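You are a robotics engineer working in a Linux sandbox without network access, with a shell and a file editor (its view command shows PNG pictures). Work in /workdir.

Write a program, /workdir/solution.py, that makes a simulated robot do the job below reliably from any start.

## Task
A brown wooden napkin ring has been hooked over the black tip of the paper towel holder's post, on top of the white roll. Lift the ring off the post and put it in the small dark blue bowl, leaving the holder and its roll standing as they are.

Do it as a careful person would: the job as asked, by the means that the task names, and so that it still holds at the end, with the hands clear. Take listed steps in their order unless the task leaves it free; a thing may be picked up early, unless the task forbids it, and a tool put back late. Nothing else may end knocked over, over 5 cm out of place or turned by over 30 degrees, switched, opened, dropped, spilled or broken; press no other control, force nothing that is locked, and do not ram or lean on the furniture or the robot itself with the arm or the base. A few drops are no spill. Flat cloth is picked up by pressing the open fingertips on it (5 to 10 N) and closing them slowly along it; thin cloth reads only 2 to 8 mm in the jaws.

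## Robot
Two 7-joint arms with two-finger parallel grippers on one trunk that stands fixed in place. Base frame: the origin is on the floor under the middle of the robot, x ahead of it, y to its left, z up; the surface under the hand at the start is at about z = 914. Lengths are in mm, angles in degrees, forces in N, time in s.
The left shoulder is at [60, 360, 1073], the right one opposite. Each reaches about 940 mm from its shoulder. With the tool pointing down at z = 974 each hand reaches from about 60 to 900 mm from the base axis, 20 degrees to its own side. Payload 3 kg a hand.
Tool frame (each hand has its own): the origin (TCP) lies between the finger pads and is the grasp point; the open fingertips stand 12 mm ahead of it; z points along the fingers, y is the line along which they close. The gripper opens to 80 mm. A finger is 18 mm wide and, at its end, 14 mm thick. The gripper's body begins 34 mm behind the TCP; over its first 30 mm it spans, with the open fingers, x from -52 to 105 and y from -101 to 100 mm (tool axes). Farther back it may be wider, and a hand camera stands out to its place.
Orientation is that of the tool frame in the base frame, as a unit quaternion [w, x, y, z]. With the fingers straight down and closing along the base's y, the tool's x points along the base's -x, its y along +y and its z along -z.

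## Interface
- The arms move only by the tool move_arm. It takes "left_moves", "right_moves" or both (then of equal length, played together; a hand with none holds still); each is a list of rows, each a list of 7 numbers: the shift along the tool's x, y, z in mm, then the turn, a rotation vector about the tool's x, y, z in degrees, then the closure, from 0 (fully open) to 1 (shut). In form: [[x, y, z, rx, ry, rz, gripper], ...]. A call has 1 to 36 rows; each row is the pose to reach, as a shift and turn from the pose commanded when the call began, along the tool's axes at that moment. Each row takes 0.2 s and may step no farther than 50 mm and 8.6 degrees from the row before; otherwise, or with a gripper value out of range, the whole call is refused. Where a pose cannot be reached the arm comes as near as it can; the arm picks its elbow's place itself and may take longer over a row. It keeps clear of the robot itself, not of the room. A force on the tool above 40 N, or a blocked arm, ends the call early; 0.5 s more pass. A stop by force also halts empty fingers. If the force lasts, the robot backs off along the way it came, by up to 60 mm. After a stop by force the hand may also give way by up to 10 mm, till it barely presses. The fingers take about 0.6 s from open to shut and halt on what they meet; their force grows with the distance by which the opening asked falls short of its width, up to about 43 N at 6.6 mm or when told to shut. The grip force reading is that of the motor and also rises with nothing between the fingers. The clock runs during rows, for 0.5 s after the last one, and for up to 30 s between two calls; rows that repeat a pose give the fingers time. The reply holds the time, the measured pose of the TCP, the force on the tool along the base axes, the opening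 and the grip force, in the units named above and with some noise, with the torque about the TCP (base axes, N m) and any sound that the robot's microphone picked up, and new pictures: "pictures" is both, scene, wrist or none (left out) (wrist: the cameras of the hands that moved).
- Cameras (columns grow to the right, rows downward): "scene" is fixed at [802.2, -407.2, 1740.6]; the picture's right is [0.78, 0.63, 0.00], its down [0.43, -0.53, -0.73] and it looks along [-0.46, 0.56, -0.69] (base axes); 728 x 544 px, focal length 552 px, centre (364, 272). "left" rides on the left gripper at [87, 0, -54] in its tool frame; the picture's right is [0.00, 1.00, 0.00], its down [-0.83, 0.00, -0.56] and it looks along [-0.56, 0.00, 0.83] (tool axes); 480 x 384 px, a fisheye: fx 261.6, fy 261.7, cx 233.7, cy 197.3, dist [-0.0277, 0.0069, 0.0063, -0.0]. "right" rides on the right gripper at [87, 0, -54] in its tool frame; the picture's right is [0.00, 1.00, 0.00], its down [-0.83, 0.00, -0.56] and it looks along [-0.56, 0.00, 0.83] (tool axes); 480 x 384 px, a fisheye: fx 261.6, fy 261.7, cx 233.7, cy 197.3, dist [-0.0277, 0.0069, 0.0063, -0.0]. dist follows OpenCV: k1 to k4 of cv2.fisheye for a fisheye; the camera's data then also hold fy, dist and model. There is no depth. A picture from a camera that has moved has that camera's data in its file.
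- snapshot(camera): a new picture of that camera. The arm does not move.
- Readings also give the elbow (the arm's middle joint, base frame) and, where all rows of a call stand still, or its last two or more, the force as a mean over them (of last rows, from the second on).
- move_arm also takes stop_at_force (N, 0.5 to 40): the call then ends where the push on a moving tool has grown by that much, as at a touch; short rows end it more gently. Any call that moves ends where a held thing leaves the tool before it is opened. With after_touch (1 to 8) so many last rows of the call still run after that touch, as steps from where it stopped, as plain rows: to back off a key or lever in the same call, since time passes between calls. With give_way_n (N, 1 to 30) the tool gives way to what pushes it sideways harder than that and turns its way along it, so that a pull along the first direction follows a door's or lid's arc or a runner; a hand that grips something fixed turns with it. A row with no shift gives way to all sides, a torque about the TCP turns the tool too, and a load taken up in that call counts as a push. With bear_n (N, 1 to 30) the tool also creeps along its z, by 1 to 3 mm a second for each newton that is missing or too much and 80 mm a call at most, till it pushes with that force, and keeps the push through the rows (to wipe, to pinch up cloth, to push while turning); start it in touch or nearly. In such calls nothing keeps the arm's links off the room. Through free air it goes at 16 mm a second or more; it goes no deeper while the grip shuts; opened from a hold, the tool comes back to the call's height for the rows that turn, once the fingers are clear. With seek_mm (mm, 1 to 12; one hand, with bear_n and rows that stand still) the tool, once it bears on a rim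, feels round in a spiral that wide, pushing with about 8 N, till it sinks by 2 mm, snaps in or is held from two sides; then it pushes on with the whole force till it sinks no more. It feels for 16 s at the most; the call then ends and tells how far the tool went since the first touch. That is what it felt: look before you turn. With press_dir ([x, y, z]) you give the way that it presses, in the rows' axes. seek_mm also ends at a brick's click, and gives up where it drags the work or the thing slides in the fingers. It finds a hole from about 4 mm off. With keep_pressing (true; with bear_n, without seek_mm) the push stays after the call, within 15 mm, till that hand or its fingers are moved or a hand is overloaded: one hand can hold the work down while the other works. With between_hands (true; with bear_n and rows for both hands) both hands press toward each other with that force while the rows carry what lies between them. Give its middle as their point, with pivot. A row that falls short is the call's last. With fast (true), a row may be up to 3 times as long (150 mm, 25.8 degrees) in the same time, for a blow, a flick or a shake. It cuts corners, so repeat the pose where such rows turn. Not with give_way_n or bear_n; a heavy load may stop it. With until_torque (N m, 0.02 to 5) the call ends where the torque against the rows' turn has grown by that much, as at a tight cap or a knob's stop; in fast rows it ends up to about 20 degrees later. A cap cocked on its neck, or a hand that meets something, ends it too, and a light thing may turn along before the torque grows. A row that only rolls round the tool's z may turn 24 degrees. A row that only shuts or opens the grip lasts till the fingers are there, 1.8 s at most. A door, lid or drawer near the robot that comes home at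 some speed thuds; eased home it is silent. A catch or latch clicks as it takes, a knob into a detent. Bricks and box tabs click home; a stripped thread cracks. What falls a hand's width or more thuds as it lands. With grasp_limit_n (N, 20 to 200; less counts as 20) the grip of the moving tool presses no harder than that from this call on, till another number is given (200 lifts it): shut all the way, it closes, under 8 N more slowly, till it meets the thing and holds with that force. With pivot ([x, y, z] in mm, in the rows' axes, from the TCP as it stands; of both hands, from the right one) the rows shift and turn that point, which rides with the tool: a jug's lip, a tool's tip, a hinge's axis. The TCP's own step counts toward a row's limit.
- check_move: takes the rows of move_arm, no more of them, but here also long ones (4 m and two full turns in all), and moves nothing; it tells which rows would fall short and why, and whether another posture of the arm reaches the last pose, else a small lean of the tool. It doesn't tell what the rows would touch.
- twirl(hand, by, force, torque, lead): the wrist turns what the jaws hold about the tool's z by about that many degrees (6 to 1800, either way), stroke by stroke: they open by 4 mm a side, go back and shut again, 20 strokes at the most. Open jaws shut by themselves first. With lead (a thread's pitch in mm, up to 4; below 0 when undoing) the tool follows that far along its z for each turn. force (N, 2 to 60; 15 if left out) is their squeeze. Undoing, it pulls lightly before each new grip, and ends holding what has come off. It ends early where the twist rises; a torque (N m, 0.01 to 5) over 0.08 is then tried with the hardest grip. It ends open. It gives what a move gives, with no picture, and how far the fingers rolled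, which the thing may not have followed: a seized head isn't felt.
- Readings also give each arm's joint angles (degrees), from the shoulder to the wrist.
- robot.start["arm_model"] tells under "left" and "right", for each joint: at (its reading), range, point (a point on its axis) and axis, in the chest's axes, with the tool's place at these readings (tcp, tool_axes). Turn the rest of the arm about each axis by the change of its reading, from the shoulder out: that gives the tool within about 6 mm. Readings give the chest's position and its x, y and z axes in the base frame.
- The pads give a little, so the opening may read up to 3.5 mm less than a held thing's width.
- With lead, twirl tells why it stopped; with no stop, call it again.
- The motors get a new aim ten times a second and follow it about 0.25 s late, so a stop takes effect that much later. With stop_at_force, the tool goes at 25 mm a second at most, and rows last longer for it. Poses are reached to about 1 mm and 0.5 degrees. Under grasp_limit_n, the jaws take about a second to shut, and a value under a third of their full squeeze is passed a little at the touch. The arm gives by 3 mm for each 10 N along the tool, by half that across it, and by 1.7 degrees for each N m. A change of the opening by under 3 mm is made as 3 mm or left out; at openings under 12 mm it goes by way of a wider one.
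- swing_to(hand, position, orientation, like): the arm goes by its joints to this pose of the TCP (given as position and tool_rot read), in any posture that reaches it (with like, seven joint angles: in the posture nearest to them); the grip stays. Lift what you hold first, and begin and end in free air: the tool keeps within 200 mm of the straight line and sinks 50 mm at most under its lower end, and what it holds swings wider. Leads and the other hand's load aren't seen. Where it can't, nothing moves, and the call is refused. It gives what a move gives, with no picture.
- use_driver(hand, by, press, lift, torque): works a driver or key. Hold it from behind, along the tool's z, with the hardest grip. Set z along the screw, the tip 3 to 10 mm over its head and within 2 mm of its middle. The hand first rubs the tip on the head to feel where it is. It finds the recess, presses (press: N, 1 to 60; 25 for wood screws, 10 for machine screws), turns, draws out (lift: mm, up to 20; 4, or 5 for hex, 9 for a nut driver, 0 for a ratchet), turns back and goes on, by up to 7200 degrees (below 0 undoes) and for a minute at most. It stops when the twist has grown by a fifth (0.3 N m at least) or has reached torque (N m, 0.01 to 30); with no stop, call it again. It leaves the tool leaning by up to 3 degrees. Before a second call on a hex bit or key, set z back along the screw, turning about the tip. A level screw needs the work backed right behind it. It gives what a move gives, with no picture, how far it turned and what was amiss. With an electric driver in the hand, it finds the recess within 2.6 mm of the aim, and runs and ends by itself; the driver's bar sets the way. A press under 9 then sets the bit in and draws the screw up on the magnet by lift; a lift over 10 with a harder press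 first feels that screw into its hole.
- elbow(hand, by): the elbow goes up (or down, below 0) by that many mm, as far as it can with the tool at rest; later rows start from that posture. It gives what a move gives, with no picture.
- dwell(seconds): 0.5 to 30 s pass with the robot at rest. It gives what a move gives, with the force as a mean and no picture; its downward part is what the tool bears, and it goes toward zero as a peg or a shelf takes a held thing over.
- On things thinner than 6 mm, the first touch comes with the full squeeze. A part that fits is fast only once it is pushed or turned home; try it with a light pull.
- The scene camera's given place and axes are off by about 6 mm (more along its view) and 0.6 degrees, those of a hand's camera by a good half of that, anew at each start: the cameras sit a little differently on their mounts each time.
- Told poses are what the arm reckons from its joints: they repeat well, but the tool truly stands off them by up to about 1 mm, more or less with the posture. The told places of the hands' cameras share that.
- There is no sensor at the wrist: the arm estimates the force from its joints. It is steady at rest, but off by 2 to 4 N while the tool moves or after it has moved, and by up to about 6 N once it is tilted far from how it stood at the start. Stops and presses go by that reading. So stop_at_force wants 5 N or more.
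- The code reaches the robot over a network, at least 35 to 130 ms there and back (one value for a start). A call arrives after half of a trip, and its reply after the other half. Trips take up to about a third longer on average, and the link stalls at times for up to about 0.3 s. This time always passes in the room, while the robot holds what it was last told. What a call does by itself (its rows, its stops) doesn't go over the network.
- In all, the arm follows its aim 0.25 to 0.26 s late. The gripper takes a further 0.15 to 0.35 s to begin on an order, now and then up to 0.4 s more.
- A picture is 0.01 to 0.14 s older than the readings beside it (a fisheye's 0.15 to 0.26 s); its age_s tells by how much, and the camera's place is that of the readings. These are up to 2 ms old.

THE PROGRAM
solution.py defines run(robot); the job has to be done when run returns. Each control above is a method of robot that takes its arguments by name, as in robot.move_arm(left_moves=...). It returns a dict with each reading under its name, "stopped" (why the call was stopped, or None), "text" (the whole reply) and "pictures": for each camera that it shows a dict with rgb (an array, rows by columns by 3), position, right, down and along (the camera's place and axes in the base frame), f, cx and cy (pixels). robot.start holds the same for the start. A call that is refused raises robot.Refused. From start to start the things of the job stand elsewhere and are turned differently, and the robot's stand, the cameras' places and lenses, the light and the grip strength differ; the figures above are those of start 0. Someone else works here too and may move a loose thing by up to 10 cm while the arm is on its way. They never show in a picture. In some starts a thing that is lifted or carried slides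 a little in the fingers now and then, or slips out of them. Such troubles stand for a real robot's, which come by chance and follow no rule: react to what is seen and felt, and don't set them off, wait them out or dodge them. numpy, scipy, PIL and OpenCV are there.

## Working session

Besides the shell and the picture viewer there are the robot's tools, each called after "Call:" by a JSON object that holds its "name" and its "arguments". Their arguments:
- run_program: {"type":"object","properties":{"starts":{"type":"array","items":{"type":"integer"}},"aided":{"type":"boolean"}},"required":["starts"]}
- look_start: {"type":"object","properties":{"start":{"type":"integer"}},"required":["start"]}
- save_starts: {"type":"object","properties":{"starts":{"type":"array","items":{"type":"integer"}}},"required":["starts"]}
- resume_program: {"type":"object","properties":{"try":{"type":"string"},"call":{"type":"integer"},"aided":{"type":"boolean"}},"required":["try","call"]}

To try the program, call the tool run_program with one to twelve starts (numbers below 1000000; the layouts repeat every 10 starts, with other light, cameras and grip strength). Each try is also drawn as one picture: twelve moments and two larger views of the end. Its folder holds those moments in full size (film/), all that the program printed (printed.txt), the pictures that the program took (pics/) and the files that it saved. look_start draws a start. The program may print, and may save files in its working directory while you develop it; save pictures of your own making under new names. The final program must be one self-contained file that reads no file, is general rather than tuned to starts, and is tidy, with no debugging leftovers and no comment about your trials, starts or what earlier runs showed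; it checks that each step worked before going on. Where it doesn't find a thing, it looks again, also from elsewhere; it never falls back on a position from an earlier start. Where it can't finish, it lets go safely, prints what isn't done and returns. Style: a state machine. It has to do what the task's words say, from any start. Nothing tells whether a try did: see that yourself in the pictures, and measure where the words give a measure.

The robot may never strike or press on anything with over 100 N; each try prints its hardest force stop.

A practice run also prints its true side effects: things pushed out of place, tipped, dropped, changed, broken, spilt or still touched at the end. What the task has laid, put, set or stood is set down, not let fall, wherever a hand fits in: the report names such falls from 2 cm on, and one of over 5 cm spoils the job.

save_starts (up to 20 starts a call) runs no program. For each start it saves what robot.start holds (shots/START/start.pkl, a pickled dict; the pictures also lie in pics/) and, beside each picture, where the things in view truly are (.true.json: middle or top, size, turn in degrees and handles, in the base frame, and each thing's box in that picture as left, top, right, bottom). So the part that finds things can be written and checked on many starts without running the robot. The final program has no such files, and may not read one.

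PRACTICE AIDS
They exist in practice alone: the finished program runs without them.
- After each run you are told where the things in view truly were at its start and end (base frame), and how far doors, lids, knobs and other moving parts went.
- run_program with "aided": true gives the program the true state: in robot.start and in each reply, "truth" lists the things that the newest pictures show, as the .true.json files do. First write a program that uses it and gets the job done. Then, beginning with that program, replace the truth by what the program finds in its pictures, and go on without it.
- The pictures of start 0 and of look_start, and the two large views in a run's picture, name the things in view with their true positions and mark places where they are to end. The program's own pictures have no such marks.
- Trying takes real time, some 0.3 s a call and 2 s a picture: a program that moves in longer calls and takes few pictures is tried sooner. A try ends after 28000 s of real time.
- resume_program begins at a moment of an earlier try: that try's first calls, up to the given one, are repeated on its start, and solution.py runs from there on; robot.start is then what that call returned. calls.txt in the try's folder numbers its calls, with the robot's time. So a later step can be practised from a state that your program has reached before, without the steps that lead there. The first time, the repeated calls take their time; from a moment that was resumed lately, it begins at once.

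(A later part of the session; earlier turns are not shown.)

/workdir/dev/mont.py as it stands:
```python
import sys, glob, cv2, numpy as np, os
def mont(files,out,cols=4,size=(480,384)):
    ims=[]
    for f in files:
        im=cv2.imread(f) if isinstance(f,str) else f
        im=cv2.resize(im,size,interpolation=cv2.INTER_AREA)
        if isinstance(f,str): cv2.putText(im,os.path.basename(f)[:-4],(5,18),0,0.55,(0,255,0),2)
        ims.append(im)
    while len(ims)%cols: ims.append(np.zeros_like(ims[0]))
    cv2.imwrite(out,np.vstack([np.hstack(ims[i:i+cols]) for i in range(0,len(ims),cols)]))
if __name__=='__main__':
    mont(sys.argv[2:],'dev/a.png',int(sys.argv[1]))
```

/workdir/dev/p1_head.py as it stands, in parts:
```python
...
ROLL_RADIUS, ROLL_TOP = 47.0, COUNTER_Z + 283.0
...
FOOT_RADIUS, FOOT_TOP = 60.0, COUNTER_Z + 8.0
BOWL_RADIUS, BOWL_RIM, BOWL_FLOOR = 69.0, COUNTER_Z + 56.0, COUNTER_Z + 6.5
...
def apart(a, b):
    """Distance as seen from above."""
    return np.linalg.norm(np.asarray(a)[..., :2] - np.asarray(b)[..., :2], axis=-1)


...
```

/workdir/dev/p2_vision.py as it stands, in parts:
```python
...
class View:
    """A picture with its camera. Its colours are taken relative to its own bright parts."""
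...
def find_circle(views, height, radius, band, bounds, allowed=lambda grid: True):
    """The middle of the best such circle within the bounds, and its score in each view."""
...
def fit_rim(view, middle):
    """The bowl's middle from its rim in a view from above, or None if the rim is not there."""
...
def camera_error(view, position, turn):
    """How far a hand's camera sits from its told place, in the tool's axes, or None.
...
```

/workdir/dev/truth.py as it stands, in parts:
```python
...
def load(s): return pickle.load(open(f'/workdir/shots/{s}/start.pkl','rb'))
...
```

View /workdir/runs/003_start1/film.png

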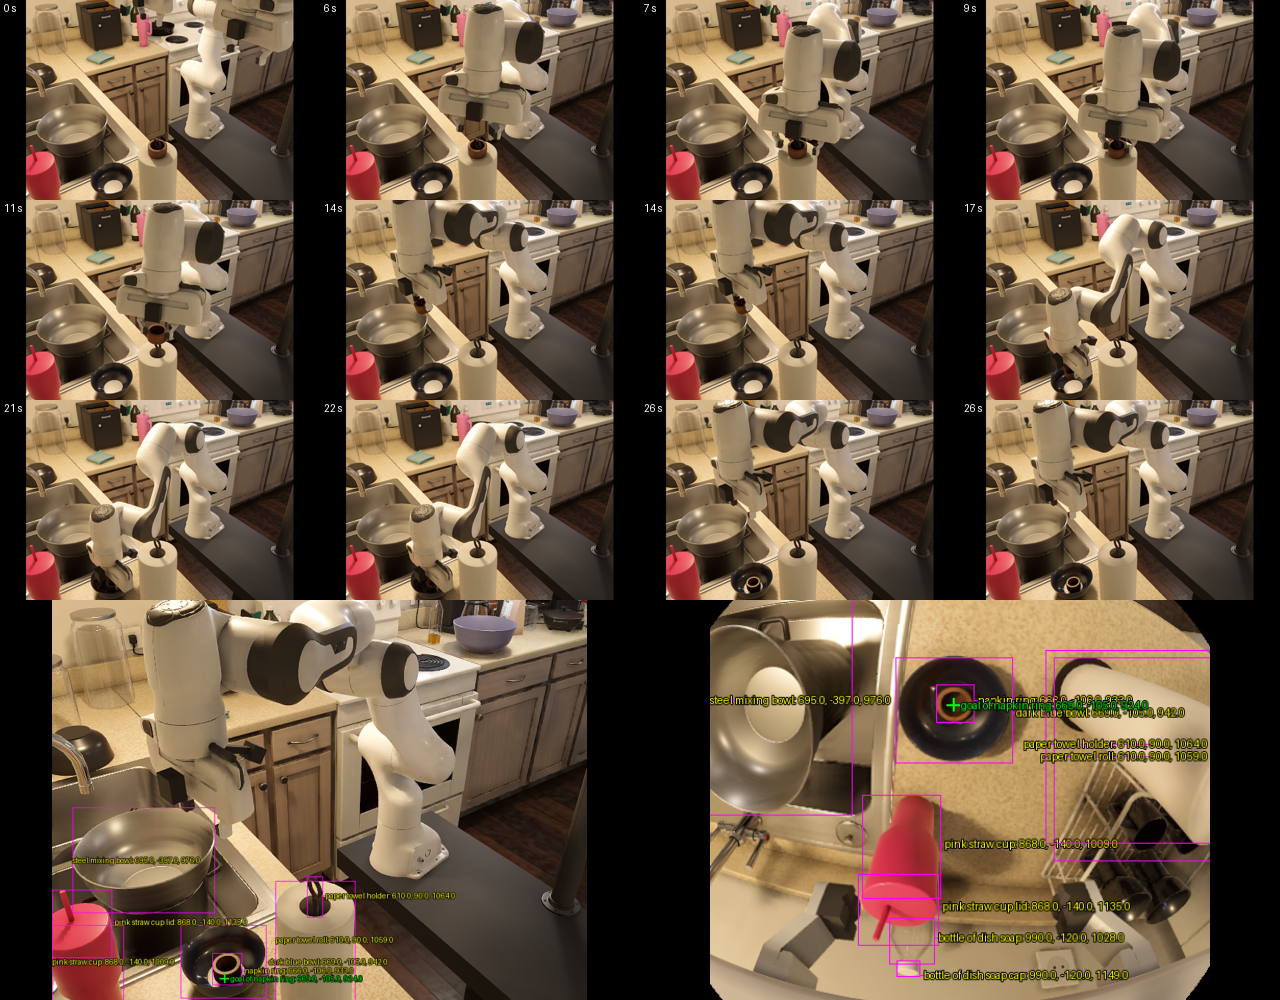

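```bash
cd /workdir; cat runs/003_start1/calls.txt | cut -c1-200; cut -c1-260 runs/003_start1/printed.txt | head -60; python3 -c "
import pickle
d=pickle.load(open('shots/0/start.pkl','rb'))
print(d['arm_model'])
print({k:v for k,v in d['pictures']['right'].items() if k!='rgb'})
"
```

```text
1 1.6 s move_arm
2 4.1 s move_arm
3 5.6 s move_arm
4 7.2 s move_arm
5 9.2 s move_arm
6 11.0 s move_arm
7 13.5 s move_arm
8 15.5 s move_arm
9 16.9 s move_arm
10 18.1 s move_arm
11 20.9 s move_arm
12 22.1 s move_arm
13 23.7 s move_arm
14 25.7 s move_arm
park 1.6 None [430.1, -224.2, 1434.6] [0.5, 0.1, -1.0] 79.9 0.0 [5.8, -15.6, 10.4, 79.3, 3.1, 116.0, 17.2] [52.1, -346.0, 1399.1]
lean 13 39.28940686250036 [ 0.17410251  0.14244751 -0.97437006]
view1 4.1 None [553.7, 44.2, 1315.0] [0.1, 1.5, 0.0] 79.9 0.0 [18.8, 10.5, 24.0, 73.5, -4.9, 84.0, 2.4] [173.8, -286.0, 1370.0]
view2 5.6 None [602.5, 83.3, 1261.8] [-1.5, 0.6, -2.0] 79.9 0.1 [22.3, 22.3, 23.6, 65.5, -9.6, 80.9, 4.7] [223.0, -258.1, 1337.0]
down 7.2 None [609.2, 90.1, 1218.7] [0.5, 1.2, -0.5] 79.9 0.0 [21.8, 22.3, 23.3, 72.0, -9.6, 74.4, 5.0] [224.9, -258.9, 1336.0]
close 9.2 None [610.0, 89.9, 1218.5] [0.6, 1.0, -2.0] 46.8 31.7 [21.7, 22.4, 23.3, 71.9, -9.6, 74.4, 4.6] [224.9, -258.9, 1336.0]
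time_s: 9.2
left_position: [299.9, 270.2, 1449.7]
left_tool_rot: [0.001, 0.215, 0.977, -0.001]
left_force: [1.2, -1.2, -1.6]
left_mean force: [1.09, -1.22, -1.6]
left_torque: [0.18, 0.22, -0.07]
left_width: 79.9
left_grasp_force: 0.1
left_joint angles: [21.9, -34.5, -0.6, 91.9, -0.3, 122.5, -3.7]
left_elbow: [-42.9, 402.0, 1380.1]
right_position: [610.0, 89.9, 1218.5]
right_tool_rot: [0.106, -0.335, 0.935, 0.04]
right_force: [0.6, 1.0, -2.0]
right_mean force: [0.52, 0.96, -1.92]
right_torque: [-0.06, -0.08, -0.03]
right_width: 46.8
right_grasp_force: 31.7
right_joint angles: [21.7, 22.4, 23.3, 71.9, -9.6, 74.4, 4.6]
right_elbow: [224.9, -258.9, 1336.0]
right joints allow a turn about the tool's z of: [120.0, -220.0]
chest position: [0.1, 0.1, 1073.1]
chest axes: [[1.0, 0.0, 0.0], [0.0, 1.0, 0.0], [0.0, 0.0, 1.0]]
lift 11.0 None [610.0, 90.2, 1265.8] [-0.4, 1.3, -0.3] 46.8 31.7 [23.9, 25.3, 23.1, 60.4, -11.0, 82.9, 4.5] [233.0, -248.0, 1326.0]
over 13.5 None [668.0, -105.1, 1268.3] [0.0, 1.8, -1.6] 45.7 28.1 [13.6, 25.5, 14.6, 54.5, -6.5, 100.6, 15.6] [258.0, -290.9, 1324.0]
{'name': 'napkin ring', 'centre': [665.0, -106.0, 1254.0], 'size': [47.0, 47.0, 25.0], 'yaw': -125.0, 'tilt': 12, 'foot_top_z': [1235.0, 1272.0]}
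{'name': 'dark blue bowl', 'centre': [669.0, -105.0, 942.0], 'size': [140.0, 136.0, 56.0], 'yaw': -24.0, 'tilt': 0, 'foot_top_z': [914.0, 970.0]}
{'name': 'pink straw cup lid', 'centre': [868.0, -140.0, 1135.0], 'size': [96.0, 96.0, 61.0], 'yaw': -90.0, 'tilt': 0, 'foot_top_z': [1104.0, 1165.0]}
{'name': 'paper towel roll', 'centre': [610.0, 90.0, 1059.0], 'size': [94.0, 94.0, 275.0], 'yaw': -90.0, 'tilt': 0, 'foot_top_z': [922.0, 1197.0]}
{'name': 'pink straw cup', 'centre': [868.0, -140.0, 1009.0], 'size': [94.0, 94.0, 190.0], 'yaw': -90.0, 'tilt': 0, 'foot_top_z': [914.0, 1104.0]}
{'name': 'bottle of dish soap cap', 'centre': [990.0, -120.0, 1149.0], 'size': [32.0, 32.0, 14.0], 'yaw': -90.0, 'tilt': 0, 'foot_top_z': [1142.0, 1156.0]}
{'name': 'paper towel holder', 'centre': [610.0, 90.0, 1064.0], 'size': [120.0, 120.0, 300.0], 'yaw': -90.0, 'tilt': 0, 'foot_top_z': [914.0, 1214.0]}
{'name': 'bottle of dish soap', 'centre': [990.0, -120.0, 1028.0], 'size': [68.0, 68.0, 228.0], 'yaw': -90.0, 'tilt': 0, 'foot_top_z': [914.0, 1142.0]}
{'name': 'steel mixing bowl', 'centre': [695.0, -397.0, 976.0], 'size': [270.0, 263.0, 116.0], 'yaw': -90.0, 'tilt': 0, 'foot_top_z': [918.0, 1034.0]}
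over2 15.5 None [668.5, -104.7, 1100.0] [-0.7, 1.1, 0.2] 45.7 28.7 [11.0, 19.5, 14.0, 88.6, -5.0, 72.5, 15.8] [234.1, -305.9, 1344.0]
over3 16.9 None [668.7, -104.4, 1009.4] [-1.3, 2.6, 0.2] 45.7 28.6 [11.1, 23.2, 13.4, 96.6, -5.7, 61.1, 16.3] [251.0, -303.1, 1331.9]
over4 18.1 None [668.9, -104.6, 965.2] [0.0, 2.4, -2.5] 45.7 28.2 [11.4, 25.7, 12.9, 99.7, -6.6, 54.9, 16.9] [262.0, -301.0, 1322.9]
touch 20.9 stopped in row 12 (right hand): the force on the tool changed by as much as was asked; the commanded pose now lies on the row's line, as far along as the tool got [669.2, -104.7, 952.5] [0.2, 1.0, -2.0] 45.7 28.8 [11.7, 26.9, 12.6, 99.8, -7.1, 54.2,
time_s: 20.9
left_position: [299.9, 270.2, 1449.7]
left_tool_rot: [0.001, 0.215, 0.977, -0.001]
left_force: [0.9, -1.5, -2.1]
left_torque: [0.27, 0.28, -0.09]
left_width: 79.9
left_grasp_force: 0.0
left_joint angles: [21.8, -34.5, -0.6, 91.9, -0.3, 122.5, -3.7]
left_elbow: [-42.9, 402.0, 1380.1]
right_position: [669.2, -104.7, 952.5]
right_tool_rot: [0.0, -0.086, 0.996, -0.001]
right_force: [0.2, 1.0, -2.0]
right_torque: [-0.09, -0.03, -0.02]
right_width: 45.7
right_grasp_force: 28.8
right_joint angles: [11.7, 26.9, 12.6, 99.8, -7.1, 54.2, 17.2]
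right_elbow: [266.9, -299.0, 1318.0]
{'left': {'at': [3.45, -22.96, 8.43, 90.28, 3.54, 112.39, 12.56], 'range': [[-164.0, 164.0], [-99.0, 99.0], [-164.0, 164.0], [6.0, 174.0], [-164.0, 164.0], [-33.0, 179.0], [-209.0, 119.0]], 'point': [[60.0, 360.0, 0.0], [60.0, 360.0, 0.0], [-63.0, 367.4, 291.0], [11.3, 350.8, 322.8], [326.0, 275.4, 545.4], [326.0, 275.4, 545.4], [411.9, 256.2, 438.4]], 'axis': [[0.0, 0.0, -1.0], [0.0602, 0.9982, 0.0], [0.3893, -0.0235, -0.9208], [0.1943, 0.9793, 0.0572], [-0.9023, 0.2013, -0.3813], [0.2177, 0.976, 0.0001], [-0.0004, 0.0, 1.0]], 'slides': [False, False, False, False, False, False, False], 'tcp': [411.9, 256.2, 338.4], 'tool_axes': [[-1.0, 0.0002, -0.0004], [0.0002, 1.0, 0.0], [0.0004, 0.0, -1.0]]}, 'right': {'at': [21.19, -16.98, 9.45, 82.98, 2.86, 113.77, 31.35], 'range': [[-164.0, 164.0], [-99.0, 99.0], [-164.0, 164.0], [6.0, 174.0], [-164.0, 164.0], [-33.0, 179.0], [-209.0, 119.0]], 'point': [[60.0, -360.0, 0.0], [60.0, -360.0, 0.0], [-26.0, -393.4, 302.2], [41.6, -352.6, 326.0], [311.0, -182.9, 556.1], [311.0, -182.9, 556.1], [386.2, -137.3, 449.0]], 'axis': [[0.0, 0.0, 1.0], [-0.3614, 0.9324, 0.0], [-0.2723, -0.1055, 0.9564], [-0.5029, 0.863, -0.0479], [0.7809, 0.4775, 0.4027], [-0.5208, 0.8537, -0.0023], [0.0009, -0.0021, -1.0]], 'slides': [False, False, False, False, False, False, False], 'tcp': [386.3, -137.5, 349.0], 'tool_axes': [[-1.0, -0.0006, -0.0009], [-0.0006, 1.0, -0.0021], [0.0009, -0.0021, -1.0]]}}
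{'position': array([ 300. , -137.4, 1475.9]), 'right': array([-0.001 ,  1.    , -0.0024]), 'down': array([0.8257, 0.0021, 0.5641]), 'along': array([ 0.5641, -0.0014, -0.8257]), 'f': 261.6, 'cx': 233.7, 'cy': 197.3, 'fy': 261.7, 'dist': array([-0.0277,  0.0069,  0.0063, -0.    ]), 'model': 'fisheye', 'age_s': 0.214}
```

```bash
cd /workdir; python3 dev/mont.py 3 runs/003_start1/pics/001_left.png runs/003_start1/pics/006_right.png runs/003_start1/pics/007_right.png runs/003_start1/pics/008_right.png runs/003_start1/pics/009_right.png runs/003_start1/pics/011_right.png runs/003_start1/pics/007_scene.png runs/003_start1/pics/014_scene.png runs/003_start1/pics/014_right.png
```

```text
(no output)
```

View /workdir/dev/a.png

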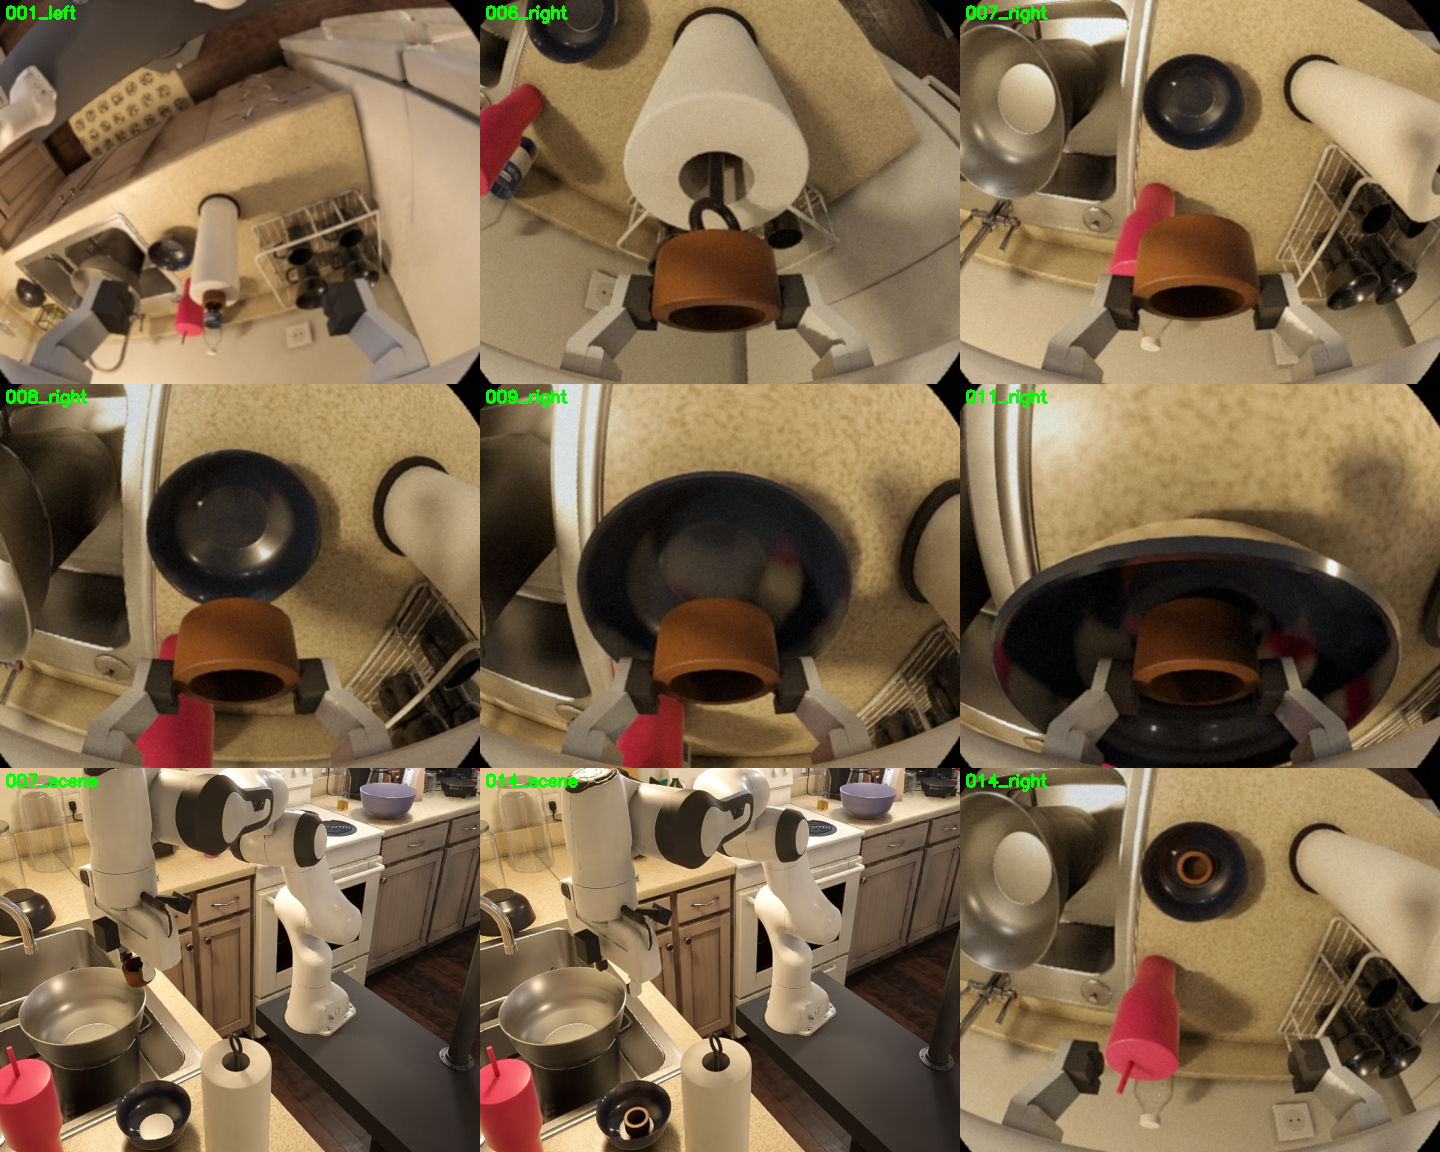

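```bash
cd /workdir; cat > dev/t7.py <<'E'
import sys, time, glob; sys.path.insert(0,'dev')
exec(open('dev/p1_head.py').read()+open('dev/p2_vision.py').read())
import pickle
np.set_printoptions(precision=1,suppress=True,linewidth=220)
def pose(r,side='right'):
    return np.array(r[side+'_position'],float), Rotation.from_quat(np.roll(r[side+'_tool_rot'],-1))
for f in ['runs/002_start0/log.pkl']+[f'runs/003_start{i}/log.pkl' for i in range(1,13)]:
    L=dict(pickle.load(open(f,'rb')))
    T={}
    for t in L['start']['truth']: T[t['name']]=t
    rc=np.array(T['napkin ring']['centre'],float); bc=np.array(T['dark blue bowl']['centre'][:2],float)
    e=camera_error(View(L['start']['pictures']['right']),*pose(L['start']))
    hv=lambda tag: View(L[tag]['pictures']['right'],pose(L[tag])[1].apply(e))
    out=[]
    for tag in ('over','over2','over3','over4','touch','open','up','up2'):
        if tag in L and 'right' in L[tag]['pictures']:
            m=fit_rim(hv(tag),bc+[4,-3]); out.append(None if m is None else (m-bc).round(0).tolist())
    print(f[5:16],out)
    for tag in ('over','up2'):
      if tag in L and 'scene' in L[tag]['pictures']:
        V=[hv(tag),View(L[tag]['pictures']['scene'])]
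        b=[(v-110,v+110) for v in rc[:2]]
        m,s=find_circle(V,ROLL_TOP,21.0,7.0,b)
        m2,s2=find_circle(V,FOOT_TOP-2,FOOT_RADIUS,4.0,b,lambda g: apart(g,bc)>BOWL_RADIUS+35)
        print('     core',m-rc[:2],s*100,'foot',m2-rc[:2],s2*100)
E
python3 dev/t7.py
```

```text
002_start0/ [[-4.0, -7.0], [-2.0, -1.0], [-2.0, -1.0], [-1.0, -1.0], [4.0, -1.0], [3.0, -0.0], [-2.0, -1.0], [-2.0, -4.0]]
     core [-0.5 -5.5] [36.3 55.3] foot [ 1. -4.] [55.  62.5]
     core [ 44.5 -43. ] [82.  0.] foot [-1.5  1. ] [57.5 61.6]
003_start1/ [[-2.0, -3.0], [-1.0, -1.0], [-1.0, 0.0], [-0.0, -0.0], [2.0, -0.0], [1.0, -0.0], [-1.0, 0.0], [-3.0, 0.0]]
     core [104.5 -13. ] [59.  74.3] foot [-4. -4.] [55.  0.]
     core [ 99.5 -13. ] [54.8 78.8] foot [-6.5  1. ] [55.  0.]
003_start2/ [[-3.0, -1.0], [0.0, 1.0], [-1.0, 1.0], [1.0, 0.0], [1.0, 1.0], [1.0, 1.0], [-1.0, 0.0], [-1.0, -0.0]]
     core [-3.  -5.5] [30.4 55.5] foot [-4. -4.] [57.5 62. ]
     core [-58. -98.] [70.5 27.5] foot [-4. -4.] [57.5 62. ]
003_start3/ [[-2.0, -3.0], [0.0, 1.0], [-1.0, 1.0], [2.0, -0.0], [2.0, 1.0], [2.0, 1.0], [2.0, 1.0], [1.0, 1.0]]
     core [-0.5 -0.5] [80.7 95. ] foot [-1.5 -6.5] [57.5  0. ]
     core [7. 7.] [65.  99.3] foot [1. 1.] [57.5  0. ]
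003_start4/ [[-4.0, -3.0], [-1.0, -1.0], [-1.0, 0.0], [-1.0, -1.0], [2.0, -0.0], [3.0, 0.0], [-0.0, -1.0], [-1.0, -1.0]]
     core [-8.  -5.5] [97.9 98. ] foot [-9.  -6.5] [57.5 37.5]
     core [-8.  -0.5] [54.5 98.1] foot [-11.5  -6.5] [22.5 59.9]
003_start5/ [[2.0, -6.0], [-2.0, -1.0], [-2.0, -2.0], [-0.0, -1.0], [3.0, 0.0], [3.0, 0.0], [1.0, -1.0], [0.0, -1.0]]
     core [ 69.5 -13. ] [63.9 65.6] foot [ 3.5 -9. ] [55.  0.]
     core [ 97. -83.] [46.8 77.3] foot [ 1.  -1.5] [55.  0.]
003_start6/ [[-6.0, -4.0], [-1.0, 0.0], [-1.0, 1.0], [-3.0, -0.0], [4.0, 1.0], [4.0, 1.0], [-2.0, -0.0], [-3.0, -2.0]]
     core [-63.  -10.5] [25.4 70.3] foot [ 1. -4.] [38.7 54.5]
     core [ 54.5 -30.5] [76.  21.1] foot [ 1.  -1.5] [55.  54.4]
003_start7/ [[-6.0, -3.0], [-2.0, 1.0], [-1.0, 0.0], [-1.0, -0.0], [1.0, 1.0], [2.0, 1.0], [-1.0, 0.0], [-2.0, 1.0]]
     core [-3. -8.] [97.5 99.3] foot [-4. -9.] [57.5 60.4]
     core [2. 2.] [97.2 57.2] foot [-4.  -6.5] [40.3 59. ]
003_start8/ [[-4.0, -2.0], [-1.0, 1.0], [-1.0, 1.0], [-0.0, -0.0], [5.0, 1.0], [5.0, 2.0], [1.0, 1.0], [-1.0, 0.0]]
     core [-3. -8.] [50.4 70.5] foot [-1.5 -9. ] [56.1 41.7]
     core [ -3. -18.] [22.6 75.9] foot [ -4. -14.] [15.5 62.2]
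003_start9/ [[-4.0, -3.0], [-1.0, 1.0], [-3.0, 0.0], [-2.0, 0.0], [3.0, 1.0], [3.0, 1.0], [-1.0, 1.0], [-2.0, -1.0]]
     core [-3.  -5.5] [99.9 97.5] foot [-4.  -6.5] [56.9 62.3]
     core [-5.5 -0.5] [90.3 95.3] foot [-4. -4.] [57.5 62.3]
003_start10 [[-1.0, -3.0], [-1.0, -1.0], [-1.0, -0.0], [-1.0, -2.0], [1.0, -1.0], [1.0, -1.0], [-2.0, -1.0], [-1.0, -3.0]]
     core [-8.  7.] [32.1 66.4] foot [-1.5 -1.5] [53.6 60.3]
     core [ -60.5 -108. ] [74.8 32.6] foot [-1.5 -1.5] [56.3 60.4]
003_start11 [[-1.0, -3.0], [-1.0, -1.0], [-1.0, -0.0], [2.0, -1.0], [2.0, -0.0], [2.0, -0.0], [-0.0, -1.0], [-2.0, -2.0]]
     core [ 47. -53.] [81.2 69.6] foot [1.  3.5] [48.5 57.9]
     core [ 44.5 -78. ] [82.7 49.6] foot [1.  3.5] [49.  58.1]
003_start12 [[-4.0, -2.0], [-0.0, 1.0], [-4.0, -1.0], [-1.0, -1.0], [2.0, -0.0], [2.0, -0.0], [-2.0, -0.0], [-1.0, 2.0]]
     core [109.5 -88. ] [ 0.  66.1] foot [-24.  -9.] [12.9 63.9]
     core [-30.5  84.5] [ 0.  75.4] foot [-26.5  -9. ] [10.3 64. ]
```

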